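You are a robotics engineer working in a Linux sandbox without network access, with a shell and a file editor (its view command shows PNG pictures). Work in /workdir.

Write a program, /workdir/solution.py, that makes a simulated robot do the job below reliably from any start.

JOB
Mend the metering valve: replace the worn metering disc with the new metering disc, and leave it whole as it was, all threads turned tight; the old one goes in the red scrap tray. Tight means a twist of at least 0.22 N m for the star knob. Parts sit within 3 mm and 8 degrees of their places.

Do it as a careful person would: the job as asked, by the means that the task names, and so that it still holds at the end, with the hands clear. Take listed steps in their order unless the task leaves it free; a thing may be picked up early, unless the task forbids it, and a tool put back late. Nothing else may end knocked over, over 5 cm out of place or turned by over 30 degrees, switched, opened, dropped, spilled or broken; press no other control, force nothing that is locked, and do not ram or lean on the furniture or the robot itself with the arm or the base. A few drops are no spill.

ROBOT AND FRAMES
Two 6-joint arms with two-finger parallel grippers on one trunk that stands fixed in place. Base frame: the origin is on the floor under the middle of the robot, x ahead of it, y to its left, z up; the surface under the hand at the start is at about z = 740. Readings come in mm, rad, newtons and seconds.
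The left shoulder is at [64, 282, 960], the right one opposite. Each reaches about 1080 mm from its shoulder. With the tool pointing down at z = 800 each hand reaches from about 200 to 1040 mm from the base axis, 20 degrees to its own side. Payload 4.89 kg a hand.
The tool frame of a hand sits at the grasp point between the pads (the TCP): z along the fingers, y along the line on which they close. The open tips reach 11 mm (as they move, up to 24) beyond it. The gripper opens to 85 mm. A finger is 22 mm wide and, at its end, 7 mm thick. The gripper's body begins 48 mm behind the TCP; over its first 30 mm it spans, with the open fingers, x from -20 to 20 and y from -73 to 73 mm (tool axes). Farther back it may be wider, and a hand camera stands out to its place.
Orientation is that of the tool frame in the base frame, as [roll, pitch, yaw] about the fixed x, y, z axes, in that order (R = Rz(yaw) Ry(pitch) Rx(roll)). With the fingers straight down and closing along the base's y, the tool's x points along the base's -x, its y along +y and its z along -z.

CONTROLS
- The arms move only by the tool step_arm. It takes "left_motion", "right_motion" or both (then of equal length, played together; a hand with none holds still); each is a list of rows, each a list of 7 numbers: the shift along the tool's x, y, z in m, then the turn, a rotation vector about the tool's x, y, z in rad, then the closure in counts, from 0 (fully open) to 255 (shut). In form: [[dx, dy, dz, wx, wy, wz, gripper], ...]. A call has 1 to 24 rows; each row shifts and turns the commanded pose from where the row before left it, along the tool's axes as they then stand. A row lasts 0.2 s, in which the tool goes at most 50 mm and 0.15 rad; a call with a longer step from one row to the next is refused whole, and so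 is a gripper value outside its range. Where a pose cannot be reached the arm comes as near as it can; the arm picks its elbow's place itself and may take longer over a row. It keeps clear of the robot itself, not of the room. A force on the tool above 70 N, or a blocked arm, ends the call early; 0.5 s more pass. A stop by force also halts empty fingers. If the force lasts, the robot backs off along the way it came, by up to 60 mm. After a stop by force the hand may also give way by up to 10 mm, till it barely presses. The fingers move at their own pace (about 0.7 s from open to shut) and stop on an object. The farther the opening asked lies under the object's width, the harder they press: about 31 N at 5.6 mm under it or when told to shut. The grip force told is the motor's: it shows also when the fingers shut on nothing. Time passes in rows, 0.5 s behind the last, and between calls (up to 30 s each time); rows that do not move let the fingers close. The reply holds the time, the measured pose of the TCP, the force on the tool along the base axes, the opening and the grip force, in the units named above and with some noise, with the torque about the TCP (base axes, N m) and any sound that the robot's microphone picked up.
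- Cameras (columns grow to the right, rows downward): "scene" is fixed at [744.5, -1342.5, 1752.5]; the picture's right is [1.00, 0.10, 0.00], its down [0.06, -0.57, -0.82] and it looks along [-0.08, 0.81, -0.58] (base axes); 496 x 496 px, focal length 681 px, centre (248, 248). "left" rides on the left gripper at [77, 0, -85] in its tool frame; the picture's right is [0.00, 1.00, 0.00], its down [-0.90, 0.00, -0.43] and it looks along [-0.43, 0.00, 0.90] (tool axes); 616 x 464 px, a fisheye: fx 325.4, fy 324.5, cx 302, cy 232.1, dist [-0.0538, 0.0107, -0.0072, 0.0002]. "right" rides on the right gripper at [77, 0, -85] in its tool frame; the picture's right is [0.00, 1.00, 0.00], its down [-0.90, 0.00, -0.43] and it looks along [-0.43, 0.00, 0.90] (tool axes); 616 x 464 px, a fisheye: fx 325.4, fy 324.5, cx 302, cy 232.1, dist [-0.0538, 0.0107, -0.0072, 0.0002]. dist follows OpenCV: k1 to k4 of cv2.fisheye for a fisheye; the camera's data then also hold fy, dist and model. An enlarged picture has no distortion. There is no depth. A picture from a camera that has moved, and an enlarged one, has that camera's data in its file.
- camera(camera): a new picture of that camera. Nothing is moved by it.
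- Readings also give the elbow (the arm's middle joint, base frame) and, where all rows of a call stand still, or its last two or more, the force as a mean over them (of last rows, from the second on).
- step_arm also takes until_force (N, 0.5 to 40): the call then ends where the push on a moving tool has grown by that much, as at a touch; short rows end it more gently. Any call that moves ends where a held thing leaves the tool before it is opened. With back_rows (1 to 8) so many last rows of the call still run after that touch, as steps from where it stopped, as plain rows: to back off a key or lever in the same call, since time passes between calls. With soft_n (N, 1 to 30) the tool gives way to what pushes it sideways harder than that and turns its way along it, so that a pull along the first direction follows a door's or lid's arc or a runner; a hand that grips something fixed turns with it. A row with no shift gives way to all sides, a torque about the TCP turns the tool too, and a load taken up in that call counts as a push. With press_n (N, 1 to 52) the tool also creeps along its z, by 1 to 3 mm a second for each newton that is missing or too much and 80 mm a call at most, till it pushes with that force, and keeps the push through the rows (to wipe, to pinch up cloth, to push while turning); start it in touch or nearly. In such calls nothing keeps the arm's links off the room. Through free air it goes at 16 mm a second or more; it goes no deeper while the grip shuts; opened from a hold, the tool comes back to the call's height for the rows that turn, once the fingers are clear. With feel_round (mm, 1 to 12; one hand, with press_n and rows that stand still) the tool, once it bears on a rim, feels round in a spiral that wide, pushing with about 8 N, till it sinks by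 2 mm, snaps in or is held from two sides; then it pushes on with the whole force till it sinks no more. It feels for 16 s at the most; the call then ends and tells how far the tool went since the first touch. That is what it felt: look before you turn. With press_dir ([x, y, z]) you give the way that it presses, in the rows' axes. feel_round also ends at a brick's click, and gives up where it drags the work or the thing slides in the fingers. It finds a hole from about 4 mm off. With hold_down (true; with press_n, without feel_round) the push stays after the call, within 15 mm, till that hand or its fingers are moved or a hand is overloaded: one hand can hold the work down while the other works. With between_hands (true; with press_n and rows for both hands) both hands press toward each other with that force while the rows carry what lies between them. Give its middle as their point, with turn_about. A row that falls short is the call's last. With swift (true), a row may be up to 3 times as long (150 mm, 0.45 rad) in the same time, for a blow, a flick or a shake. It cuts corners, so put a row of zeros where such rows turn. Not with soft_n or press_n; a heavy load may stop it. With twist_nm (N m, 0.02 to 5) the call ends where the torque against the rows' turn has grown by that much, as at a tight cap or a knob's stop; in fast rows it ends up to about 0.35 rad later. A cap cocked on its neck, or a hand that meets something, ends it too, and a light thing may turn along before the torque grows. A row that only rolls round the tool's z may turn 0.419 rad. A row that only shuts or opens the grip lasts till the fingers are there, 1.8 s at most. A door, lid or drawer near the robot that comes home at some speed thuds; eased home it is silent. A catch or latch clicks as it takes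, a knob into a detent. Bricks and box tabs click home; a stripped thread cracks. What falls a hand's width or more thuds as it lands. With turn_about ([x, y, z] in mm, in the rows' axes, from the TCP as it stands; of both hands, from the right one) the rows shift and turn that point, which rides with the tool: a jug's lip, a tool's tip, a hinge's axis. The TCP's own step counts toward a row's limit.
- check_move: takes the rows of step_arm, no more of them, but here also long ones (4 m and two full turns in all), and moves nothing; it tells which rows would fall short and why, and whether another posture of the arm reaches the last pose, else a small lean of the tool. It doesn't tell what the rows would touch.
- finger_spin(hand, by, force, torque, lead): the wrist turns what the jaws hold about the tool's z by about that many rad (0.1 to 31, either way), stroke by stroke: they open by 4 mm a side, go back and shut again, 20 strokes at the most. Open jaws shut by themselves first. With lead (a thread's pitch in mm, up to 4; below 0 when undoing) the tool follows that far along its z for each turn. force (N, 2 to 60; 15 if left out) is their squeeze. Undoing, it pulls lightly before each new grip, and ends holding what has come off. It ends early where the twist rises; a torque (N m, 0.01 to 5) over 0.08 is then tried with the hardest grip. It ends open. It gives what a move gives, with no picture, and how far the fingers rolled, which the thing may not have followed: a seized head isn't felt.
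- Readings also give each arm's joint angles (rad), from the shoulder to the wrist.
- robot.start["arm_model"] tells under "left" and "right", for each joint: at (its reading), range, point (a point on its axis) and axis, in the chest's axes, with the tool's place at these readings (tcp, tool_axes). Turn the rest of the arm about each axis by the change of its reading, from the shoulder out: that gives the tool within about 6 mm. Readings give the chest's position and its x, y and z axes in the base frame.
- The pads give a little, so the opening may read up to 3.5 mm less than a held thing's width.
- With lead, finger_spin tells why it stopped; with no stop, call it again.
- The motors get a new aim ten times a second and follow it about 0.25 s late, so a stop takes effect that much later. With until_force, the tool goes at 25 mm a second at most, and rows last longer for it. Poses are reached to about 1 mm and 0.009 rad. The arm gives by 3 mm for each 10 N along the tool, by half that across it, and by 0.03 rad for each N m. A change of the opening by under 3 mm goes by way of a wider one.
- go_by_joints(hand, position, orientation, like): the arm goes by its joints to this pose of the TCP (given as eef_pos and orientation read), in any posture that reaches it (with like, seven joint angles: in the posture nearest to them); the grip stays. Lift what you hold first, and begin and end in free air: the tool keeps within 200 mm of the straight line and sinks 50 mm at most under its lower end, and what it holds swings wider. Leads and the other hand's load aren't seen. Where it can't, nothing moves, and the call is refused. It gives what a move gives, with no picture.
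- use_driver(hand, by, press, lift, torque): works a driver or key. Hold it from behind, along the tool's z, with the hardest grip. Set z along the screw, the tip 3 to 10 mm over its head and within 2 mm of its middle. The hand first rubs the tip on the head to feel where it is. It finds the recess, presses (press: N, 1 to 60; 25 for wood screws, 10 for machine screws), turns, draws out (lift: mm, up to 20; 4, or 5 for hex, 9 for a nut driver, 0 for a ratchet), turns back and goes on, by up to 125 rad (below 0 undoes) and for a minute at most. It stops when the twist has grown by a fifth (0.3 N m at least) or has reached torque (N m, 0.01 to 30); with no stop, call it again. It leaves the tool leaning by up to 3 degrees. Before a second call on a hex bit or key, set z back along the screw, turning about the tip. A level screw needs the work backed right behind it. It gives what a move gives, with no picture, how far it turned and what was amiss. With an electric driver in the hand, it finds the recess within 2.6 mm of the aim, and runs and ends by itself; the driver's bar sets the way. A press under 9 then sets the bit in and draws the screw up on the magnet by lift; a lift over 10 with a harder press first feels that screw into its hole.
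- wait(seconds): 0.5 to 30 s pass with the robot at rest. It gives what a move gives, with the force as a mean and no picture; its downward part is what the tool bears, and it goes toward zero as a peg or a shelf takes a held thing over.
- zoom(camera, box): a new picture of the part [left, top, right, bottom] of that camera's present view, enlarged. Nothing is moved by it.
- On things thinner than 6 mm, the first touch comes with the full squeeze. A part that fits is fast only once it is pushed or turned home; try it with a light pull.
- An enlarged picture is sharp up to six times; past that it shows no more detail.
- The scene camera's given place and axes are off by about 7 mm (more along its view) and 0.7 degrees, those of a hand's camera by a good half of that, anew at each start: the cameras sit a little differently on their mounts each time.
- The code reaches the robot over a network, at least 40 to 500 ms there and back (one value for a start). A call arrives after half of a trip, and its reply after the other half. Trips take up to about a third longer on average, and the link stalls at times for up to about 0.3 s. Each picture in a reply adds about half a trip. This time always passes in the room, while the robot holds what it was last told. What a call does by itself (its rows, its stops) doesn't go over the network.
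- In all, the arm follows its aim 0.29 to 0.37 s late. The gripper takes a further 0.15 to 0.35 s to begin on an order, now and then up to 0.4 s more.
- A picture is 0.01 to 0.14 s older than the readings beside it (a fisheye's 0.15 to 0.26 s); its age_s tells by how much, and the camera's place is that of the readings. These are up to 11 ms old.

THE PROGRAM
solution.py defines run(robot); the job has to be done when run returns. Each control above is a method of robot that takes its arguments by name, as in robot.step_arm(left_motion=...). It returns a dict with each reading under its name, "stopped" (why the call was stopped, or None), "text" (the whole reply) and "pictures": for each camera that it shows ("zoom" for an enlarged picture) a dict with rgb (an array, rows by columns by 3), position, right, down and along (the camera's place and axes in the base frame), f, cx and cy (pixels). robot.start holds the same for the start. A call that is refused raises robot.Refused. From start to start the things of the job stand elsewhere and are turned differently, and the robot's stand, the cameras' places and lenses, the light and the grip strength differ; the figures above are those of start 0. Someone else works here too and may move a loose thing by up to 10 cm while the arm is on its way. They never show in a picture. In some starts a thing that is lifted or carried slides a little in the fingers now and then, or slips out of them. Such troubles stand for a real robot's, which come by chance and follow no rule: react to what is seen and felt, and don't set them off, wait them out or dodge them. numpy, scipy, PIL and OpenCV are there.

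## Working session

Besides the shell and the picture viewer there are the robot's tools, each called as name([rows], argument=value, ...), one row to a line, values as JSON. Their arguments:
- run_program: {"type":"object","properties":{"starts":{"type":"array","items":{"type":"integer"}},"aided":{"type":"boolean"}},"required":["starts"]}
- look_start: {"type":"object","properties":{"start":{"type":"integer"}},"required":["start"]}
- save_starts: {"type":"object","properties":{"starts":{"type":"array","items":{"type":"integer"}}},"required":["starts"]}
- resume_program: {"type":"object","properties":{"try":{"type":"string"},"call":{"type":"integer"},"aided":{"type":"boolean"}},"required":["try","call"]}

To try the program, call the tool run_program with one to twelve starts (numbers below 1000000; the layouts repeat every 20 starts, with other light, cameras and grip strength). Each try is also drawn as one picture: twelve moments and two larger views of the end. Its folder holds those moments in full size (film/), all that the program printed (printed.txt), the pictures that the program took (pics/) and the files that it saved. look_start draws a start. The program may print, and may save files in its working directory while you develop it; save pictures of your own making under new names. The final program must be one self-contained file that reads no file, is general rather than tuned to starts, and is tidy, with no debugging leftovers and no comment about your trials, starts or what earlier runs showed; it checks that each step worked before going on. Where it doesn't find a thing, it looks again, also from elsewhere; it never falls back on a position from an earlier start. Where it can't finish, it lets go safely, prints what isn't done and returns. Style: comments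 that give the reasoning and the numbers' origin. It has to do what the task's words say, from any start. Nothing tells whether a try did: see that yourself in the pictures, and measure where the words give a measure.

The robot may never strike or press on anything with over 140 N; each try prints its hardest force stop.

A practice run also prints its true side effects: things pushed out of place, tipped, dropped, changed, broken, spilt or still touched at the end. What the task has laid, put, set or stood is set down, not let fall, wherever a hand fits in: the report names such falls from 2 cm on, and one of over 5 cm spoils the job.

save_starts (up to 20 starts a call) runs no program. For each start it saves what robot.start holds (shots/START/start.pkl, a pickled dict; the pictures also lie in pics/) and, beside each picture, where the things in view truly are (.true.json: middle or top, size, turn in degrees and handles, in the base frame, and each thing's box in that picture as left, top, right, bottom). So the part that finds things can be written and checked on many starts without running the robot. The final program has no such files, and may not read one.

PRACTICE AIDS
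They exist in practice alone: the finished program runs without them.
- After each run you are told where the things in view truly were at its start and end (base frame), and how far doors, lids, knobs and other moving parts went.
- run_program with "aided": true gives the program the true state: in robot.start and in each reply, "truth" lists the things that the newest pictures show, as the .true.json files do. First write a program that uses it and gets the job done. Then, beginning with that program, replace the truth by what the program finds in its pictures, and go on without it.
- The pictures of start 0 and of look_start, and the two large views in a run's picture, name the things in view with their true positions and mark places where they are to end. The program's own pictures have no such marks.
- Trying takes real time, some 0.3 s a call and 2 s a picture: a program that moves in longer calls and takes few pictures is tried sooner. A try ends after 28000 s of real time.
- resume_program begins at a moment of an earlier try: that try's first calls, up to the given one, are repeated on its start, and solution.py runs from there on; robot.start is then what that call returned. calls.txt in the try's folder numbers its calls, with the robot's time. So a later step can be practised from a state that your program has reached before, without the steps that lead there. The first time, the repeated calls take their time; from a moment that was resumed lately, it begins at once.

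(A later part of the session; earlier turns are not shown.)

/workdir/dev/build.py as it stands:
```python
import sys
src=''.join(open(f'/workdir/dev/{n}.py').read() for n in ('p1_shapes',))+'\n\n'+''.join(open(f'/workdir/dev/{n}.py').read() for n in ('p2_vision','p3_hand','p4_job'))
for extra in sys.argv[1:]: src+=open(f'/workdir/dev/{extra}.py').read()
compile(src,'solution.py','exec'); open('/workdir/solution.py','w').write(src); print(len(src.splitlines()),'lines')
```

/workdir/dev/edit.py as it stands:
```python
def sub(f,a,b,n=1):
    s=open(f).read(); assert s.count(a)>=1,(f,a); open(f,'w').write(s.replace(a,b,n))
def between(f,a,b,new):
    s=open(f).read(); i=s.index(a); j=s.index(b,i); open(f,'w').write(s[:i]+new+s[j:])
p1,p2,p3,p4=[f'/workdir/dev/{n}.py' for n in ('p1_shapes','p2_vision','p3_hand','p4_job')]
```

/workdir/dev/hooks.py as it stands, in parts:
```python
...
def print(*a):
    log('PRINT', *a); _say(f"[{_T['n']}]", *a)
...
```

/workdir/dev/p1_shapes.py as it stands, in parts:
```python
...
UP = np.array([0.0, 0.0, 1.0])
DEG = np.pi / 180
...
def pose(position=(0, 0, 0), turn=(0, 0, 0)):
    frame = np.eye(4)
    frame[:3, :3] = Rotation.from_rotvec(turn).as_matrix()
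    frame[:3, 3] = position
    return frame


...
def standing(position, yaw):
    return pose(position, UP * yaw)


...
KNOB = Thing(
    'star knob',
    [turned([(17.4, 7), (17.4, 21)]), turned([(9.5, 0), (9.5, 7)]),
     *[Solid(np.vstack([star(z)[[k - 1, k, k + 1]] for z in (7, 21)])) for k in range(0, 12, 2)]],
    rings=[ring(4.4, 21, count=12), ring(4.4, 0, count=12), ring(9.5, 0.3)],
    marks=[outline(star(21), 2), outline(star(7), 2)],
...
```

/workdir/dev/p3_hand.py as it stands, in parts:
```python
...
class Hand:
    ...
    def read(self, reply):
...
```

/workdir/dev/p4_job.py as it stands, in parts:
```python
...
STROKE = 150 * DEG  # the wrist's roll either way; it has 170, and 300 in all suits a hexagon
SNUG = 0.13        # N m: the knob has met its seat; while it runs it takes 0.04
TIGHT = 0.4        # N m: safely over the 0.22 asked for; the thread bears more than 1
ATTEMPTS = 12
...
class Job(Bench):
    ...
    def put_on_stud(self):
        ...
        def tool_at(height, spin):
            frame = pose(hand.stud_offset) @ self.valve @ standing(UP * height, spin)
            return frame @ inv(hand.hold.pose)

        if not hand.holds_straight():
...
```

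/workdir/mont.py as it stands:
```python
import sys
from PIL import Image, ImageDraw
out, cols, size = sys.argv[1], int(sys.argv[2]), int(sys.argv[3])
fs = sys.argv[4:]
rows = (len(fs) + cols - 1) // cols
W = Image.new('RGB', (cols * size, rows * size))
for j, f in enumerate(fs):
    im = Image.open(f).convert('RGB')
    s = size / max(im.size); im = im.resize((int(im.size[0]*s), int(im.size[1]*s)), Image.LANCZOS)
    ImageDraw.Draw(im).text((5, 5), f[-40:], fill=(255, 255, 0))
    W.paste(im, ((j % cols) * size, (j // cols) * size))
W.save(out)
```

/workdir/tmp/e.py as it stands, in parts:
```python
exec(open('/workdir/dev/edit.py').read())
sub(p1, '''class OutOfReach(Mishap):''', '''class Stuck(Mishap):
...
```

```bash
cd /workdir && python - <<'EOF'
exec(open('dev/edit.py').read())
sub(p4,"""TIGHT = 0.4 ""","""HEAD_START = 2 * DEG  # the knob is tight a little short of whole turns, so it is set on ahead
TIGHT = 0.4 """)
sub(p4,"""            frame = pose(hand.stud_offset) @ self.valve @ standing(UP * height, spin)
            return frame @ inv(hand.hold.pose)
""","""            on_stud = standing(UP * height, spin - HEAD_START * (part is KNOB))
            return pose(hand.stud_offset) @ self.valve @ on_stud @ inv(hand.hold.pose)
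""")
s=open(p4).read()
a="HEAD_START = 2 * DEG  # the knob is tight a little short of whole turns, so it is set on ahead\n"
s=s.replace(a,'').replace("SNUG = 0.13",a+"SNUG = 0.13")
open(p4,'w').write(s)
EOF
sed -n 1,18p dev/p4_job.py; python dev/build.py hooks drops
```

```text
# ------------------------------------------------------------------------------------------ job

HIGH = 350         # over the table: clear of all that stands on it (the leaflet has 265)
MARGIN = 15        # kept from all things on the way
CARRY = 38         # a carried part's height over the table: it clears a 32 mm disc
SPARE_WIDTH = 14   # the fingers open this much wider than a part
APPROACH = 45      # the straight last stretch to a grip
HOME = 4           # this near its seat a part is on it: views tell heights to about 2 mm, and
#                    the next place where it can rest is 7 mm (the knob) or 14 mm higher
STROKE = 150 * DEG  # the wrist's roll either way; it has 170, and 300 in all suits a hexagon
HEAD_START = 2 * DEG  # the knob is tight a little short of whole turns, so it is set on ahead
SNUG = 0.13        # N m: the knob has met its seat; while it runs it takes 0.04
TIGHT = 0.4        # N m: safely over the 0.22 asked for; the thread bears more than 1
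ATTEMPTS = 12

# Overviews: the point aimed at (in the valve's frame), the hand's yaw and its lean.
1684 lines
```

run_program(starts=[92,93,98,99,100,101], aided=true)

```text
start 92: the program ran to its end; ended at 889 s after 427 calls; force stops 0; side effects: none; picture: runs/035_start92/film.png
truly, at the start (base frame, mm): new metering disc middle [494.0, 83.0, 756.0], turned -30.0 degrees; valve cover middle [642.0, 118.0, 804.0], turned -45.0 degrees; star knob middle [636.0, 113.0, 827.0], turned -45.0 degrees; scrap top [824.0, 10.0, 744.0], turned -82.0 degrees; valve leaflet middle [701.0, 329.0, 873.0], turned -42.0 degrees; red scrap tray middle [824.0, 10.0, 751.0], turned -82.0 degrees
truly, at the end (base frame, mm): new metering disc middle [636.0, 113.0, 792.0], turned -46.0 degrees; valve cover middle [642.0, 119.0, 804.0], turned -45.0 degrees; star knob middle [636.0, 113.0, 827.0], turned 13.0 degrees; worn metering disc middle [826.0, 10.0, 760.0], turned -44.0 degrees; scrap top [824.0, 10.0, 744.0], turned -82.0 degrees; door lever middle [609.0, 837.0, 1021.0], turned to -0.0 degrees (shut 0.0, open 40.0)
truly, parts that move: door lever turns from 0 (shut) to 40 (open) degrees: -0 at the start, -0 to -0 on the way, -0 at the end; brown mailer left inner wall turns from 90 (shut) to 0 (open) degrees: 0 at the start, 0 to 0 on the way, 0 at the end; brown mailer left wall top turns from 90 (shut) to 0 (open) degrees: 0 at the start, 0 to 0 on the way, 0 at the end
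[78] The star knob slipped out of the fingers; trying again.
[121] The valve cover slipped out of the fingers; trying again.
[158] The worn metering disc slipped out of the fingers; trying again.
[213] The new metering disc slipped out of the fingers; trying again.
[259] The valve cover slipped out of the fingers; trying again.
[305] The star knob slipped out of the fingers; trying again.
[425] The new disc is in, the valve is closed and the worn disc is in the scrap tray.
calls 427 sim 889s real 1131s

start 93: the program ran to its end; ended at 1168 s after 531 calls; force stops 0; side effects: none; picture: runs/035_start93/film.png
truly, at the start (base frame, mm): new metering disc middle [450.0, 170.0, 756.0], turned -132.0 degrees; valve cover middle [606.0, 83.0, 804.0], turned -45.0 degrees; star knob middle [601.0, 78.0, 827.0], turned -45.0 degrees; scrap top [750.0, -58.0, 744.0], turned -73.0 degrees; valve leaflet middle [753.0, 260.0, 873.0], turned -52.0 degrees; red scrap tray middle [750.0, -58.0, 751.0], turned -73.0 degrees
truly, at the end (base frame, mm): new metering disc middle [601.0, 78.0, 792.0], turned -89.0 degrees; valve cover middle [606.0, 83.0, 804.0], turned -45.0 degrees; star knob middle [601.0, 78.0, 827.0], turned -103.0 degrees; worn metering disc middle [750.0, -58.0, 760.0], turned -46.0 degrees; scrap top [750.0, -58.0, 744.0], turned -73.0 degrees; door lever middle [573.0, 801.0, 1021.0], turned to -0.0 degrees (shut 0.0, open 40.0)
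truly, parts that move: door lever turns from 0 (shut) to 40 (open) degrees: -0 at the start, -0 to -0 on the way, -0 at the end; brown mailer left inner wall turns from 90 (shut) to 0 (open) degrees: 0 at the start, 0 to 0 on the way, 0 at the end; brown mailer left wall top turns from 90 (shut) to 0 (open) degrees: 0 at the start, 0 to 0 on the way, 0 at the end
[75] The star knob slipped out of the fingers; trying again.
[112] The star knob slipped out of the fingers; trying again.
[132] The star knob slipped out of the fingers; trying again.
[168] The star knob slipped out of the fingers; trying again.
[194] The valve cover slipped out of the fingers; trying again.
[242] The worn metering disc slipped out of the fingers; trying again.
[298] The new metering disc slipped out of the fingers; trying again.
[361] The valve cover slipped out of the fingers; trying again.
[406] The star knob slipped out of the fingers; trying again.
[443] The star knob slipped out of the fingers; trying again.
[529] The new disc is in, the valve is closed and the worn disc is in the scrap tray.
calls 531 sim 1168s real 1389s

start 98: the program ran to its end; ended at 1200 s after 569 calls; force stops 0; side effects: none; picture: runs/035_start98/film.png
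truly, at the start (base frame, mm): new metering disc middle [464.0, 217.0, 756.0], turned 21.0 degrees; valve cover middle [438.0, -20.0, 804.0], turned -90.0 degrees; star knob middle [430.0, -20.0, 827.0], turned -90.0 degrees; scrap top [424.0, -221.0, 744.0], turned -86.0 degrees; valve leaflet middle [729.0, -20.0, 873.0], turned -100.0 degrees; address label middle [481.0, -510.0, 815.0], turned -90.0 degrees; label feeder middle [526.0, -510.0, 777.0], turned -90.0 degrees; red scrap tray middle [424.0, -221.0, 751.0], turned -86.0 degrees; door lever middle [922.0, 512.0, 1021.0], turned to -0.0 degrees (shut 0.0, open 40.0)
truly, at the end (base frame, mm): new metering disc middle [430.0, -20.0, 792.0], turned -1.0 degrees; valve cover middle [438.0, -20.0, 804.0], turned -91.0 degrees; star knob middle [430.0, -20.0, 827.0], turned -147.0 degrees; worn metering disc middle [425.0, -219.0, 760.0], turned -90.0 degrees; scrap top [424.0, -221.0, 744.0], turned -86.0 degrees; address label middle [481.0, -510.0, 815.0], turned -90.0 degrees; label feeder middle [526.0, -510.0, 777.0], turned -90.0 degrees; brown mailer left inner wall middle [340.0, -611.0, 741.0], turned to 0.0 degrees (shut 90.0, open 0.0); brown mailer left wall top middle [340.0, -645.0, 741.0], turned to 0.0 degrees (shut 90.0, open 0.0); brown mailer left back ear middle [427.0, -690.0, 741.0], turned to 0.0 degrees (shut 90.0, open 0.0); brown mailer left outer wall middle [340.0, -680.0, 741.0], turned to -0.0 degrees (shut 90.0, open 0.0); brown mailer left lid wing middle [515.0, -700.0, 741.0], turned to 0.0 degrees (shut 90.0, open 0.0); brown mailer left front ear middle [254.0, -690.0, 741.0], turned to -0.0 degrees (shut 90.0, open 0.0); brown mailer back wall middle [428.0, -800.0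, 741.0], turned to -0.0 degrees (shut 90.0, open 0.0); brown mailer middle [340.0, -800.0, 741.0], turned -90.0 degrees; brown mailer lid middle [515.0, -800.0, 741.0], turned to -0.0 degrees (shut 90.0, open 0.0)
truly, parts that move: door lever turns from 0 (shut) to 40 (open) degrees: -0 at the start, -0 to -0 on the way, -0 at the end; brown mailer left inner wall turns from 90 (shut) to 0 (open) degrees: 0 at the start, 0 to 0 on the way, 0 at the end; brown mailer left wall top turns from 90 (shut) to 0 (open) degrees: 0 at the start, 0 to 0 on the way, 0 at the end; brown mailer left back ear turns from 90 (shut) to 0 (open) degrees: 0 at the start, 0 to 0 on the way, 0 at the end; brown mailer left outer wall turns from 90 (shut) to 0 (open) degrees: -0 at the start, -0 to -0 on the way, -0 at the end; brown mailer left lid wing turns from 90 (shut) to 0 (open) degrees: 0 at the start, 0 to 0 on the way, 0 at the end; brown mailer back wall turns from 90 (shut) to 0 (open) degrees: -0 at the start, -0 to -0 on the way, -0 at the end; brown mailer lid turns from 90 (shut) to 0 (open) degrees: -0 at the start, -0 to -0 on the way, -0 at the end
[76] The star knob slipped out of the fingers; trying again.
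[91] The star knob is no longer where it was; trying again.
[106] The fingers met something on their way to the star knob; trying again.
[136] The fingers met something on their way to the star knob; trying again.
[165] The fingers met something on their way to the star knob; trying again.
[195] The fingers met something on their way to the star knob; trying again.
[247] The star knob did not meet the ground where it should; trying again.
[289] The valve cover slipped out of the fingers; trying again.
[337] The worn metering disc slipped out of the fingers; trying again.
[392] The new metering disc slipped out of the fingers; trying again.
[438] The valve cover slipped out of the fingers; trying again.
[484] The star knob slipped out of the fingers; trying again.
[567] The new disc is in, the valve is closed and the worn disc is in the scrap tray.
calls 569 sim 1200s real 1440s

start 99: the program ran to its end; ended at 1611 s after 596 calls; force stops 0; side effects: none; picture: runs/035_start99/film.png
truly, at the start (base frame, mm): new metering disc middle [426.0, 194.0, 756.0], turned -117.0 degrees; valve cover middle [606.0, 12.0, 804.0], turned -45.0 degrees; star knob middle [601.0, 7.0, 827.0], turned -45.0 degrees; scrap top [743.0, -101.0, 744.0], turned -52.0 degrees; valve leaflet middle [777.0, 176.0, 873.0], turned -48.0 degrees; red scrap tray middle [743.0, -101.0, 751.0], turned -52.0 degrees; address label middle [983.0, -304.0, 815.0], turned -45.0 degrees
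truly, at the end (base frame, mm): new metering disc middle [554.0, 166.0, 756.0], turned 162.0 degrees; valve cover middle [450.0, 49.0, 752.0], turned -45.0 degrees; star knob middle [544.0, 216.0, 750.0], turned -5.0 degrees; worn metering disc middle [762.0, -118.0, 760.0], turned 31.0 degrees; scrap top [761.0, -118.0, 744.0], turned -50.0 degrees; door lever middle [573.0, 731.0, 1021.0], turned to -0.0 degrees (shut 0.0, open 40.0); door middle [369.0, 935.0, 999.0], turned to 0.0 degrees (shut 0.0, open 100.0)
truly, parts that move: door lever turns from 0 (shut) to 40 (open) degrees: -0 at the start, -0 to -0 on the way, -0 at the end; door turns from 0 (shut) to 100 (open) degrees: 0 at the start, 0 to 0 on the way, 0 at the end; brown mailer left inner wall turns from 90 (shut) to 0 (open) degrees: 0 at the start, 0 to 0 on the way, 0 at the end; brown mailer left wall top turns from 90 (shut) to 0 (open) degrees: 0 at the start, 0 to 0 on the way, 0 at the end
[74] The star knob slipped out of the fingers; trying again.
[89] The star knob is no longer where it was; trying again.
[115] The valve cover slipped out of the fingers; trying again.
[147] The worn metering disc slipped out of the fingers; trying again.
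[227] The new metering disc slipped out of the fingers; trying again.
[238] The new metering disc is no longer where it was; trying again.
[252] The new metering disc is no longer where it was; trying again.
[290] The new metering disc is no longer where it was; trying again.
[328] The new metering disc is no longer where it was; trying again.
[366] The new metering disc is no longer where it was; trying again.
[404] The new metering disc is no longer where it was; trying again.
[442] The new metering disc is no longer where it was; trying again.
[480] The new metering disc is no longer where it was; trying again.
[518] The new metering disc is no longer where it was; trying again.
[556] The new metering disc is no longer where it was; trying again.
[594] The new metering disc is no longer where it was; trying again.
[594] Giving up: 12 attempts did not bring the new metering disc to its place. Not done: put the new disc in; put the cover on; turn the star knob tight; see that the worn disc is still in the tray
calls 596 sim 1611s real 2323s

start 100: the program ran to its end; ended at 1078 s after 473 calls; force stops 0; side effects: none; picture: runs/035_start100/film.png
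truly, at the start (base frame, mm): new metering disc middle [628.0, 136.0, 756.0], turned -163.0 degrees; valve cover middle [606.0, 12.0, 804.0], turned -45.0 degrees; star knob middle [601.0, 7.0, 827.0], turned -45.0 degrees; scrap top [727.0, -131.0, 744.0], turned -64.0 degrees; valve leaflet middle [835.0, 194.0, 873.0], turned -51.0 degrees; red scrap tray middle [727.0, -131.0, 751.0], turned -64.0 degrees; address label middle [983.0, -304.0, 815.0], turned -45.0 degrees
truly, at the end (base frame, mm): new metering disc middle [601.0, 7.0, 792.0], turned -134.0 degrees; valve cover middle [606.0, 12.0, 804.0], turned -45.0 degrees; star knob middle [601.0, 7.0, 827.0], turned -159.0 degrees; worn metering disc middle [738.0, -151.0, 760.0], turned -117.0 degrees; scrap top [740.0, -150.0, 744.0], turned -59.0 degrees; door middle [369.0, 935.0, 999.0], turned to 0.0 degrees (shut 0.0, open 100.0)
truly, parts that move: door turns from 0 (shut) to 100 (open) degrees: 0 at the start, 0 to 0 on the way, 0 at the end; door lever turns from 0 (shut) to 40 (open) degrees: -0 at the start, -0 to -0 on the way, -0 at the end; brown mailer left inner wall turns from 90 (shut) to 0 (open) degrees: 0 at the start, 0 to 0 on the way, 0 at the end; brown mailer left lid wing turns from 90 (shut) to 0 (open) degrees: 0 at the start, 0 to 0 on the way, 0 at the end; brown mailer left wall top turns from 90 (shut) to 0 (open) degrees: 0 at the start, 0 to 0 on the way, 0 at the end
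[74] The star knob slipped out of the fingers; trying again.
[124] The valve cover slipped out of the fingers; trying again.
[190] The worn metering disc slipped out of the fingers; trying again.
[245] The new metering disc slipped out of the fingers; trying again.
[285] The valve cover is no longer where it was; trying again.
[306] The valve cover slipped out of the fingers; trying again.
[352] The star knob slipped out of the fingers; trying again.
[471] The new disc is in, the valve is closed and the worn disc is in the scrap tray.
calls 473 sim 1078s real 1241s

start 101: the program ran to its end; ended at 1017 s after 453 calls; force stops 0; side effects: none; picture: runs/035_start101/film.png
truly, at the start (base frame, mm): new metering disc middle [524.0, 140.0, 756.0], turned 166.0 degrees; valve cover middle [606.0, 12.0, 804.0], turned -45.0 degrees; star knob middle [601.0, 7.0, 827.0], turned -45.0 degrees; scrap top [766.0, -94.0, 744.0], turned -70.0 degrees; valve leaflet middle [781.0, 183.0, 873.0], turned -46.0 degrees; red scrap tray middle [766.0, -94.0, 751.0], turned -70.0 degrees; address label middle [983.0, -304.0, 815.0], turned -45.0 degrees
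truly, at the end (base frame, mm): new metering disc middle [601.0, 7.0, 792.0], turned -88.0 degrees; valve cover middle [606.0, 13.0, 804.0], turned -46.0 degrees; star knob middle [601.0, 7.0, 827.0], turned 14.0 degrees; worn metering disc middle [767.0, -95.0, 760.0], turned -55.0 degrees; scrap top [766.0, -93.0, 744.0], turned -70.0 degrees; door middle [369.0, 935.0, 999.0], turned to 0.0 degrees (shut 0.0, open 100.0)
truly, parts that move: door turns from 0 (shut) to 100 (open) degrees: 0 at the start, 0 to 0 on the way, 0 at the end; door lever turns from 0 (shut) to 40 (open) degrees: -0 at the start, -0 to -0 on the way, -0 at the end; brown mailer left inner wall turns from 90 (shut) to 0 (open) degrees: 0 at the start, 0 to 0 on the way, 0 at the end
[74] The star knob slipped out of the fingers; trying again.
[133] The valve cover slipped out of the fingers; trying again.
[152] The valve cover slipped out of the fingers; trying again.
[184] The worn metering disc slipped out of the fingers; trying again.
[239] The new metering disc slipped out of the fingers; trying again.
[285] The valve cover slipped out of the fingers; trying again.
[330] The star knob slipped out of the fingers; trying again.
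[451] The new disc is in, the valve is closed and the worn disc is in the scrap tray.
calls 453 sim 1017s real 1215s
```

```bash
cd /workdir && awk '/FORCED DROP new/{p=1} p' runs/035_start99/log.txt | grep -E "FORCED|PRINT|fit_|> (search|find|review)" | head -70 | cut -c1-215
```

```text
[225  464.4] FORCED DROP new metering disc row 11 of 18
[227  471.4] PRINT The new metering disc slipped out of the fingers; trying again.
[228  474.9] > find new metering disc
[228  474.9] > search new metering disc
[231  478.9]  fit_leaflet fit071 leaflet 0.76 [704.1,112.6,743.4] tilt 0.2 yaw 42.3 mid [704.3,112.3,875.3] 1.1s  | true c [777.0, 176.0, 873.0] z [740.0, 1005.0] tilt 0 yaw -48.0
[231  478.9]  fit_standing fit072 new metering disc 0.12 [206.9,340.8,740.0] tilt 0.0 yaw 9.7 mid [206.9,340.8,756.0] 0.2s  | true c [554.0, 166.0, 756.0] z [740.0, 772.0] tilt 0 yaw 162.0
[231  478.9]  fit_standing fit073 new metering disc 0.09 [827.5,-29.6,740.0] tilt 0.0 yaw 26.6 mid [827.5,-29.6,756.0] 0.2s  | true c [554.0, 166.0, 756.0] z [740.0, 772.0] tilt 0 yaw 162.0
[231  478.9]  fit_standing fit074 new metering disc 0.84 [554.3,166.2,740.0] tilt 0.0 yaw 27.9 mid [554.3,166.2,756.0] 0.2s  | true c [554.0, 166.0, 756.0] z [740.0, 772.0] tilt 0 yaw 162.0
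[231  478.9]  fit_standing fit075 new metering disc 0.17 [1063.1,-298.9,740.0] tilt 0.0 yaw 26.7 mid [1063.1,-298.9,756.0] 0.2s  | true c [554.0, 166.0, 756.0] z [740.0, 772.0] tilt 0 yaw 162.0
[231  478.9]  fit_standing fit076 new metering disc 0.03 [797.9,-38.8,740.0] tilt 0.0 yaw 15.9 mid [797.9,-38.8,756.0] 0.2s  | true c [554.0, 166.0, 756.0] z [740.0, 772.0] tilt 0 yaw 162.0
[231  478.9]  fit_standing fit077 new metering disc 0.03 [164.4,167.6,740.0] tilt 0.0 yaw 14.3 mid [164.4,167.6,756.0] 0.2s  | true c [554.0, 166.0, 756.0] z [740.0, 772.0] tilt 0 yaw 162.0
[231  478.9]  fit_standing fit078 new metering disc 0.17 [1063.1,-298.9,740.0] tilt 0.0 yaw 27.5 mid [1063.1,-298.9,756.0] 0.2s  | true c [554.0, 166.0, 756.0] z [740.0, 772.0] tilt 0 yaw 162.0
[231  478.9]  fit_standing fit079 new metering disc 0.10 [184.1,109.7,740.0] tilt 0.0 yaw 4.8 mid [184.1,109.7,756.0] 0.2s  | true c [554.0, 166.0, 756.0] z [740.0, 772.0] tilt 0 yaw 162.0
[232  478.9]   fit_lying  new metering disc 0.91 [554.2,168.0,740.1] tilt 0.4 yaw 70.1 mid [554.1,167.9,756.1] 2.0s  | true c [554.0, 166.0, 756.0] z [740.0, 772.0] tilt 0 yaw 162.0
[232  478.9]  fit_loose fit080 new metering disc 0.91 [554.2,168.0,740.1] tilt 0.4 yaw 70.1 mid [554.1,167.9,756.1] 2.2s  | true c [554.0, 166.0, 756.0] z [740.0, 772.0] tilt 0 yaw 162.0
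[238  493.5]   fit_lying  new metering disc 0.59 [553.7,167.3,740.9] tilt 0.5 yaw -63.1 mid [553.7,167.2,756.9] 3.7s  | true c [554.0, 166.0, 756.0] z [740.0, 772.0] tilt 0 yaw 162.0
[238  493.5]  fit_loose fit081 new metering disc 0.59 [553.7,167.3,740.9] tilt 0.5 yaw -63.1 mid [553.7,167.2,756.9] 4.2s  | true c [554.0, 166.0, 756.0] z [740.0, 772.0] tilt 0 yaw 162.0
[238  493.5] PRINT The new metering disc is no longer where it was; trying again.
[238  493.5] > find new metering disc
[238  493.5] > search new metering disc
[241  502.5]  fit_leaflet fit082 leaflet 0.77 [703.9,112.5,743.3] tilt 0.1 yaw 42.3 mid [703.9,112.2,875.2] 1.1s  | true c [777.0, 176.0, 873.0] z [740.0, 1005.0] tilt 0 yaw -48.0
[241  502.5]  fit_standing fit083 new metering disc 0.11 [207.3,339.6,740.0] tilt 0.0 yaw 12.9 mid [207.3,339.6,756.0] 0.2s  | true c [554.0, 166.0, 756.0] z [740.0, 772.0] tilt 0 yaw 162.0
[241  502.5]  fit_standing fit084 new metering disc 0.18 [1062.1,-298.5,740.0] tilt 0.0 yaw 4.7 mid [1062.1,-298.5,756.0] 0.2s  | true c [554.0, 166.0, 756.0] z [740.0, 772.0] tilt 0 yaw 162.0
[241  502.5]  fit_standing fit085 new metering disc 0.84 [554.1,166.3,740.0] tilt 0.0 yaw 27.8 mid [554.1,166.3,756.0] 0.2s  | true c [554.0, 166.0, 756.0] z [740.0, 772.0] tilt 0 yaw 162.0
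[241  502.5]  fit_standing fit086 new metering disc 0.06 [812.6,-35.7,740.0] tilt 0.0 yaw 15.1 mid [812.6,-35.7,756.0] 0.2s  | true c [554.0, 166.0, 756.0] z [740.0, 772.0] tilt 0 yaw 162.0
[241  502.5]  fit_standing fit087 new metering disc 0.02 [160.1,187.9,740.0] tilt 0.0 yaw 2.6 mid [160.1,187.9,756.0] 0.2s  | true c [554.0, 166.0, 756.0] z [740.0, 772.0] tilt 0 yaw 162.0
[241  502.5]  fit_standing fit088 new metering disc 0.07 [803.1,-44.3,740.0] tilt 0.0 yaw -1.4 mid [803.1,-44.3,756.0] 0.2s  | true c [554.0, 166.0, 756.0] z [740.0, 772.0] tilt 0 yaw 162.0
[241  502.5]  fit_standing fit089 new metering disc 0.08 [185.6,111.3,740.0] tilt 0.0 yaw 4.6 mid [185.6,111.3,756.0] 0.2s  | true c [554.0, 166.0, 756.0] z [740.0, 772.0] tilt 0 yaw 162.0
[241  502.5]  fit_standing fit090 new metering disc 0.05 [452.3,359.4,740.0] tilt 0.0 yaw 16.0 mid [452.3,359.4,756.0] 0.2s  | true c [554.0, 166.0, 756.0] z [740.0, 772.0] tilt 0 yaw 162.0
[242  502.5]   fit_lying  new metering disc 0.95 [553.6,165.9,742.5] tilt 0.1 yaw 70.4 mid [553.5,165.9,758.5] 1.8s  | true c [554.0, 166.0, 756.0] z [740.0, 772.0] tilt 0 yaw 162.0
[242  502.5]  fit_loose fit091 new metering disc 0.95 [553.6,165.9,742.5] tilt 0.1 yaw 70.4 mid [553.5,165.9,758.5] 2.0s  | true c [554.0, 166.0, 756.0] z [740.0, 772.0] tilt 0 yaw 162.0
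[243  502.5]   fit_lying  new metering disc 0.89 [554.1,168.2,739.5] tilt 0.4 yaw 27.6 mid [554.0,168.1,755.5] 3.0s  | true c [554.0, 166.0, 756.0] z [740.0, 772.0] tilt 0 yaw 162.0
[243  502.5]  fit_loose fit092 new metering disc 0.89 [554.1,168.2,739.5] tilt 0.4 yaw 27.6 mid [554.0,168.1,755.5] 3.3s  | true c [554.0, 166.0, 756.0] z [740.0, 772.0] tilt 0 yaw 162.0
[244  502.5]   fit_lying  new metering disc 0.32 [1075.3,-316.9,742.2] tilt 13.6 yaw 97.0 mid [1074.1,-313.3,757.7] 2.1s  | true c [554.0, 166.0, 756.0] z [740.0, 772.0] tilt 0 yaw 162.0
[244  502.5]  fit_loose fit093 new metering disc 0.32 [1075.3,-316.9,742.2] tilt 13.6 yaw 97.0 mid [1074.1,-313.3,757.7] 2.4s  | true c [554.0, 166.0, 756.0] z [740.0, 772.0] tilt 0 yaw 162.0
[245  502.5]   fit_lying  new metering disc 0.03 [212.0,337.6,768.4] tilt 136.5 yaw 107.1 mid [219.7,329.8,756.8] 1.9s  | true c [554.0, 166.0, 756.0] z [740.0, 772.0] tilt 0 yaw 162.0
[245  502.5]  fit_loose fit094 new metering disc 0.03 [208.1,324.3,740.6] tilt 0.9 yaw 7.6 mid [208.0,324.1,756.6] 2.2s  | true c [554.0, 166.0, 756.0] z [740.0, 772.0] tilt 0 yaw 162.0
[246  502.5]   fit_on_stud  new metering disc 0.46 [600.9,8.0,772.5] tilt 0.1 yaw 65.2 mid [600.9,8.1,788.5] 0.5s  | true c [554.0, 166.0, 756.0] z [740.0, 772.0] tilt 0 yaw 162.0
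[246  502.5]   fit_lying  new metering disc 0.82 [594.9,2.6,810.5] tilt 178.4 yaw -101.0 mid [595.3,2.9,794.5] 8.8s  | true c [554.0, 166.0, 756.0] z [740.0, 772.0] tilt 0 yaw 162.0
[246  502.5]  fit_loose fit095 new metering disc 0.82 [594.9,2.6,810.5] tilt 178.4 yaw -101.0 mid [595.3,2.9,794.5] 9.6s  | true c [554.0, 166.0, 756.0] z [740.0, 772.0] tilt 0 yaw 162.0
[252  532.5]   fit_on_stud  new metering disc 0.43 [600.5,7.8,780.4] tilt 0.7 yaw 56.3 mid [600.4,7.6,796.4] 0.4s  | true c [554.0, 166.0, 756.0] z [740.0, 772.0] tilt 0 yaw 162.0
[252  532.5]   fit_lying  new metering disc 0.50 [594.5,3.3,809.9] tilt 143.3 yaw -117.9 mid [601.8,9.5,797.1] 3.6s  | true c [554.0, 166.0, 756.0] z [740.0, 772.0] tilt 0 yaw 162.0
[252  532.5]  fit_loose fit096 new metering disc 0.50 [594.5,3.3,809.9] tilt 143.3 yaw -117.9 mid [601.8,9.5,797.1] 4.3s  | true c [554.0, 166.0, 756.0] z [740.0, 772.0] tilt 0 yaw 162.0
[252  532.5] PRINT The new metering disc is no longer where it was; trying again.
[252  532.5] > find new metering disc
[252  532.5] > search new metering disc
[255  540.6]  fit_leaflet fit097 leaflet 0.78 [703.9,112.6,743.0] tilt 0.1 yaw 42.0 mid [703.7,112.6,874.9] 1.1s  | true c [777.0, 176.0, 873.0] z [740.0, 1005.0] tilt 0 yaw -48.0
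[255  540.6]  fit_standing fit098 new metering disc 0.11 [206.1,340.3,740.0] tilt 0.0 yaw 22.6 mid [206.1,340.3,756.0] 0.3s  | true c [554.0, 166.0, 756.0] z [740.0, 772.0] tilt 0 yaw 162.0
[255  540.6]  fit_standing fit099 new metering disc 0.84 [553.9,166.1,740.0] tilt 0.0 yaw 27.2 mid [553.9,166.1,756.0] 0.4s  | true c [554.0, 166.0, 756.0] z [740.0, 772.0] tilt 0 yaw 162.0
[255  540.6]  fit_standing fit100 new metering disc 0.12 [824.4,-27.5,740.0] tilt 0.0 yaw 7.6 mid [824.4,-27.5,756.0] 0.2s  | true c [554.0, 166.0, 756.0] z [740.0, 772.0] tilt 0 yaw 162.0
[255  540.6]  fit_standing fit101 new metering disc 0.21 [1084.2,-323.4,740.0] tilt 0.0 yaw 4.9 mid [1084.2,-323.4,756.0] 0.3s  | true c [554.0, 166.0, 756.0] z [740.0, 772.0] tilt 0 yaw 162.0
[255  540.6]  fit_standing fit102 new metering disc 0.20 [1060.0,-298.4,740.0] tilt 0.0 yaw 29.9 mid [1060.0,-298.4,756.0] 0.4s  | true c [554.0, 166.0, 756.0] z [740.0, 772.0] tilt 0 yaw 162.0
[255  540.6]  fit_standing fit103 new metering disc 0.08 [812.0,-35.6,740.0] tilt 0.0 yaw 35.5 mid [812.0,-35.6,756.0] 0.2s  | true c [554.0, 166.0, 756.0] z [740.0, 772.0] tilt 0 yaw 162.0
[255  540.6]  fit_standing fit104 new metering disc 0.03 [152.6,195.7,740.0] tilt 0.0 yaw -7.0 mid [152.6,195.7,756.0] 0.2s  | true c [554.0, 166.0, 756.0] z [740.0, 772.0] tilt 0 yaw 162.0
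[255  540.6]  fit_standing fit105 new metering disc 0.04 [440.1,347.4,740.0] tilt 0.0 yaw 0.2 mid [440.1,347.4,756.0] 0.2s  | true c [554.0, 166.0, 756.0] z [740.0, 772.0] tilt 0 yaw 162.0
[256  540.6]   fit_lying  new metering disc 0.91 [553.8,167.1,740.9] tilt 0.3 yaw 70.2 mid [553.8,167.0,756.9] 3.4s  | true c [554.0, 166.0, 756.0] z [740.0, 772.0] tilt 0 yaw 162.0
[256  540.6]  fit_loose fit106 new metering disc 0.91 [553.8,167.1,740.9] tilt 0.3 yaw 70.2 mid [553.8,167.0,756.9] 4.0s  | true c [554.0, 166.0, 756.0] z [740.0, 772.0] tilt 0 yaw 162.0
[257  540.6]   fit_on_stud  new metering disc 0.37 [601.2,7.9,782.6] tilt 0.0 yaw 90.4 mid [601.2,7.9,798.6] 0.2s  | true c [554.0, 166.0, 756.0] z [740.0, 772.0] tilt 0 yaw 162.0
[257  540.6]   fit_lying  new metering disc 0.84 [596.5,4.7,804.5] tilt 174.4 yaw -101.2 mid [597.2,6.1,788.5] 3.1s  | true c [554.0, 166.0, 756.0] z [740.0, 772.0] tilt 0 yaw 162.0
[257  540.6]  fit_loose fit107 new metering disc 0.84 [596.5,4.7,804.5] tilt 174.4 yaw -101.2 mid [597.2,6.1,788.5] 3.5s  | true c [554.0, 166.0, 756.0] z [740.0, 772.0] tilt 0 yaw 162.0
[258  540.6]   fit_lying  new metering disc 0.41 [1057.5,-337.9,760.6] tilt 44.7 yaw -31.6 mid [1065.8,-345.6,772.0] 2.3s  | true c [554.0, 166.0, 756.0] z [740.0, 772.0] tilt 0 yaw 162.0
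[258  540.6]  fit_loose fit108 new metering disc 0.41 [1057.5,-337.9,760.6] tilt 44.7 yaw -31.6 mid [1065.8,-345.6,772.0] 2.9s  | true c [554.0, 166.0, 756.0] z [740.0, 772.0] tilt 0 yaw 162.0
[259  540.6]   fit_lying  new metering disc 0.27 [1050.6,-287.5,773.0] tilt 119.0 yaw -22.1 mid [1040.9,-297.5,765.3] 1.9s  | true c [554.0, 166.0, 756.0] z [740.0, 772.0] tilt 0 yaw 162.0
[259  540.6]  fit_loose fit109 new metering disc 0.27 [1050.6,-287.5,773.0] tilt 119.0 yaw -22.1 mid [1040.9,-297.5,765.3] 2.3s  | true c [554.0, 166.0, 756.0] z [740.0, 772.0] tilt 0 yaw 162.0
[260  540.6]   fit_on_stud  new metering disc 0.46 [600.9,8.0,772.7] tilt 0.2 yaw 66.3 mid [600.8,8.0,788.7] 0.2s  | true c [554.0, 166.0, 756.0] z [740.0, 772.0] tilt 0 yaw 162.0
[260  540.6]   fit_lying  new metering disc 0.89 [592.0,0.4,804.1] tilt 123.2 yaw 170.8 mid [601.9,9.4,795.4] 6.1s  | true c [554.0, 166.0, 756.0] z [740.0, 772.0] tilt 0 yaw 162.0
[260  540.6]  fit_loose fit110 new metering disc 0.89 [592.0,0.4,804.1] tilt 123.2 yaw 170.8 mid [601.9,9.4,795.4] 6.5s  | true c [554.0, 166.0, 756.0] z [740.0, 772.0] tilt 0 yaw 162.0
[263  567.5]  fit_leaflet fit111 leaflet 0.78 [707.9,111.8,740.3] tilt 0.6 yaw 42.6 mid [709.1,111.0,872.2] 1.1s  | true c [777.0, 176.0, 873.0] z [740.0, 1005.0] tilt 0 yaw -48.0
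[263  567.5]  fit_standing fit112 new metering disc 0.10 [204.7,-76.6,740.0] tilt 0.0 yaw 21.9 mid [204.7,-76.6,756.0] 0.3s  | true c [554.0, 166.0, 756.0] z [740.0, 772.0] tilt 0 yaw 162.0
[263  567.5]  fit_standing fit113 new metering disc 0.18 [204.2,52.2,740.0] tilt 0.0 yaw 30.9 mid [204.2,52.2,756.0] 0.3s  | true c [554.0, 166.0, 756.0] z [740.0, 772.0] tilt 0 yaw 162.0
```

```bash
cd /workdir && python mont.py tmp/m99.png 2 500 runs/035_start99/fits/fit080.jpg runs/035_start99/fits/fit095.jpg && python - <<'EOF'
import cv2, numpy as np
a=cv2.imread('/workdir/runs/035_start99/fits/fit081.jpg'); b=cv2.imread('/workdir/tmp/m99.png')
b=cv2.resize(b,(a.shape[1],int(b.shape[0]*a.shape[1]/b.shape[1])))
cv2.imwrite('/workdir/tmp/m99.png',np.vstack([a,b])); print(a.shape)
EOF
grep -E "fit_loose" runs/035_start99/log.txt | awk '/new metering/ && $0 !~ /disc 0\.[0-4]/' | cut -c1-120 | sed -n 2,40p
```

```text
(616, 1232, 3)
[218  452.4]  fit_loose fit069 new metering disc 0.97 [426.2,195.4,740.3] tilt 0.5 yaw 18.7 mid [426.1,195.3,756.3] 0.5s
[232  478.9]  fit_loose fit080 new metering disc 0.91 [554.2,168.0,740.1] tilt 0.4 yaw 70.1 mid [554.1,167.9,756.1] 2.2s
[238  493.5]  fit_loose fit081 new metering disc 0.59 [553.7,167.3,740.9] tilt 0.5 yaw -63.1 mid [553.7,167.2,756.9] 4.2
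[242  502.5]  fit_loose fit091 new metering disc 0.95 [553.6,165.9,742.5] tilt 0.1 yaw 70.4 mid [553.5,165.9,758.5] 2.0s
[243  502.5]  fit_loose fit092 new metering disc 0.89 [554.1,168.2,739.5] tilt 0.4 yaw 27.6 mid [554.0,168.1,755.5] 3.3s
[246  502.5]  fit_loose fit095 new metering disc 0.82 [594.9,2.6,810.5] tilt 178.4 yaw -101.0 mid [595.3,2.9,794.5] 9.6s
[252  532.5]  fit_loose fit096 new metering disc 0.50 [594.5,3.3,809.9] tilt 143.3 yaw -117.9 mid [601.8,9.5,797.1] 4.3s
[256  540.6]  fit_loose fit106 new metering disc 0.91 [553.8,167.1,740.9] tilt 0.3 yaw 70.2 mid [553.8,167.0,756.9] 4.0s
[257  540.6]  fit_loose fit107 new metering disc 0.84 [596.5,4.7,804.5] tilt 174.4 yaw -101.2 mid [597.2,6.1,788.5] 3.5s
[260  540.6]  fit_loose fit110 new metering disc 0.89 [592.0,0.4,804.1] tilt 123.2 yaw 170.8 mid [601.9,9.4,795.4] 6.5s 
[264  567.5]  fit_loose fit119 new metering disc 0.91 [552.4,163.1,748.2] tilt 0.9 yaw 26.9 mid [552.7,163.1,764.1] 2.5s
[265  567.5]  fit_loose fit120 new metering disc 0.97 [596.5,6.6,807.4] tilt 165.6 yaw -125.3 mid [599.3,9.4,791.9] 3.6s
[268  567.5]  fit_loose fit123 new metering disc 0.94 [595.8,6.1,810.9] tilt 171.4 yaw 156.7 mid [598.0,7.1,795.1] 7.0s 
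[272  595.3]  fit_loose fit131 new metering disc 0.81 [553.7,168.1,739.3] tilt 0.6 yaw 25.2 mid [553.6,168.0,755.3] 2.0s
[273  595.3]  fit_loose fit132 new metering disc 0.98 [598.9,3.7,809.7] tilt 166.3 yaw -159.4 mid [601.7,6.2,794.1] 3.1s
[276  595.3]  fit_loose fit135 new metering disc 0.98 [598.1,2.4,813.6] tilt 164.8 yaw 165.9 mid [600.9,5.5,798.2] 6.1s 
[280  618.6]  fit_loose fit145 new metering disc 0.90 [552.2,160.9,749.7] tilt 0.7 yaw -18.1 mid [552.4,161.0,765.7] 2.0
[281  618.6]  fit_loose fit146 new metering disc 0.89 [593.0,-1.2,805.1] tilt 119.1 yaw 172.2 mid [602.0,9.4,797.3] 3.4s
[284  618.6]  fit_loose fit149 new metering disc 0.91 [593.3,0.0,804.3] tilt 121.6 yaw 169.4 mid [603.4,9.2,795.9] 6.3s 
[294  655.8]  fit_loose fit160 new metering disc 0.90 [553.8,167.9,740.1] tilt 0.3 yaw 70.2 mid [553.7,167.8,756.1] 3.8s
[295  655.8]  fit_loose fit161 new metering disc 0.90 [592.1,0.0,803.9] tilt 121.8 yaw 172.0 mid [601.7,9.6,795.5] 4.4s 
[297  655.8]  fit_loose fit163 new metering disc 0.53 [1069.0,-321.4,766.3] tilt 147.1 yaw -57.7 mid [1062.8,-315.4,752.
[298  655.8]  fit_loose fit164 new metering disc 0.89 [591.9,0.4,804.1] tilt 122.6 yaw 170.4 mid [601.8,9.5,795.4] 8.1s 
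[302  686.1]  fit_loose fit174 new metering disc 0.89 [552.8,163.3,747.9] tilt 0.8 yaw 27.2 mid [553.0,163.4,763.9] 2.1s
[303  686.1]  fit_loose fit175 new metering disc 0.96 [595.6,6.2,808.7] tilt 161.7 yaw -125.5 mid [599.4,9.4,793.5] 3.5s
[306  686.1]  fit_loose fit178 new metering disc 0.95 [595.1,5.8,812.7] tilt 164.4 yaw -125.0 mid [598.4,8.5,797.3] 6.2s
[310  713.5]  fit_loose fit185 new metering disc 0.83 [553.6,168.7,739.3] tilt 0.5 yaw 25.1 mid [553.6,168.6,755.3] 2.3s
[311  713.5]  fit_loose fit186 new metering disc 0.96 [598.2,3.3,812.4] tilt 164.7 yaw 165.3 mid [601.1,6.3,797.0] 3.3s 
[314  713.5]  fit_loose fit189 new metering disc 0.98 [598.3,3.2,811.4] tilt 165.1 yaw 165.8 mid [601.1,6.3,795.9] 6.2s 
[318  737.2]  fit_loose fit199 new metering disc 0.94 [553.8,166.7,741.2] tilt 0.3 yaw 26.3 mid [553.8,166.6,757.2] 2.0s
[319  737.2]  fit_loose fit200 new metering disc 0.95 [592.0,0.1,804.4] tilt 119.3 yaw 167.0 mid [602.5,9.2,796.6] 3.3s 
[322  737.2]  fit_loose fit203 new metering disc 0.93 [593.2,0.5,803.6] tilt 122.2 yaw 169.5 mid [603.4,9.4,795.1] 6.1s 
[328  766.4]  fit_loose fit204 new metering disc 0.56 [554.0,167.4,740.2] tilt 0.3 yaw 25.4 mid [554.0,167.3,756.2] 4.4s
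[332  775.4]  fit_loose fit214 new metering disc 0.93 [552.6,162.7,746.8] tilt 0.3 yaw 70.9 mid [552.7,162.7,762.8] 2.1s
[333  775.4]  fit_loose fit215 new metering disc 0.91 [554.2,168.6,738.9] tilt 0.5 yaw 27.4 mid [554.1,168.5,754.9] 0.3s
[336  775.4]  fit_loose fit218 new metering disc 0.88 [591.8,0.4,804.2] tilt 122.8 yaw 170.1 mid [601.8,9.4,795.5] 6.3s 
[340  798.2]  fit_loose fit228 new metering disc 0.90 [554.0,167.7,740.5] tilt 0.4 yaw 27.5 mid [554.0,167.6,756.5] 0.4s
[341  798.2]  fit_loose fit229 new metering disc 0.92 [554.4,168.1,739.2] tilt 0.5 yaw 27.7 mid [554.3,168.0,755.2] 0.4s
[344  798.2]  fit_loose fit232 new metering disc 0.95 [596.1,6.4,810.9] tilt 170.6 yaw -94.1 mid [598.7,7.0,795.1] 6.8s 
```

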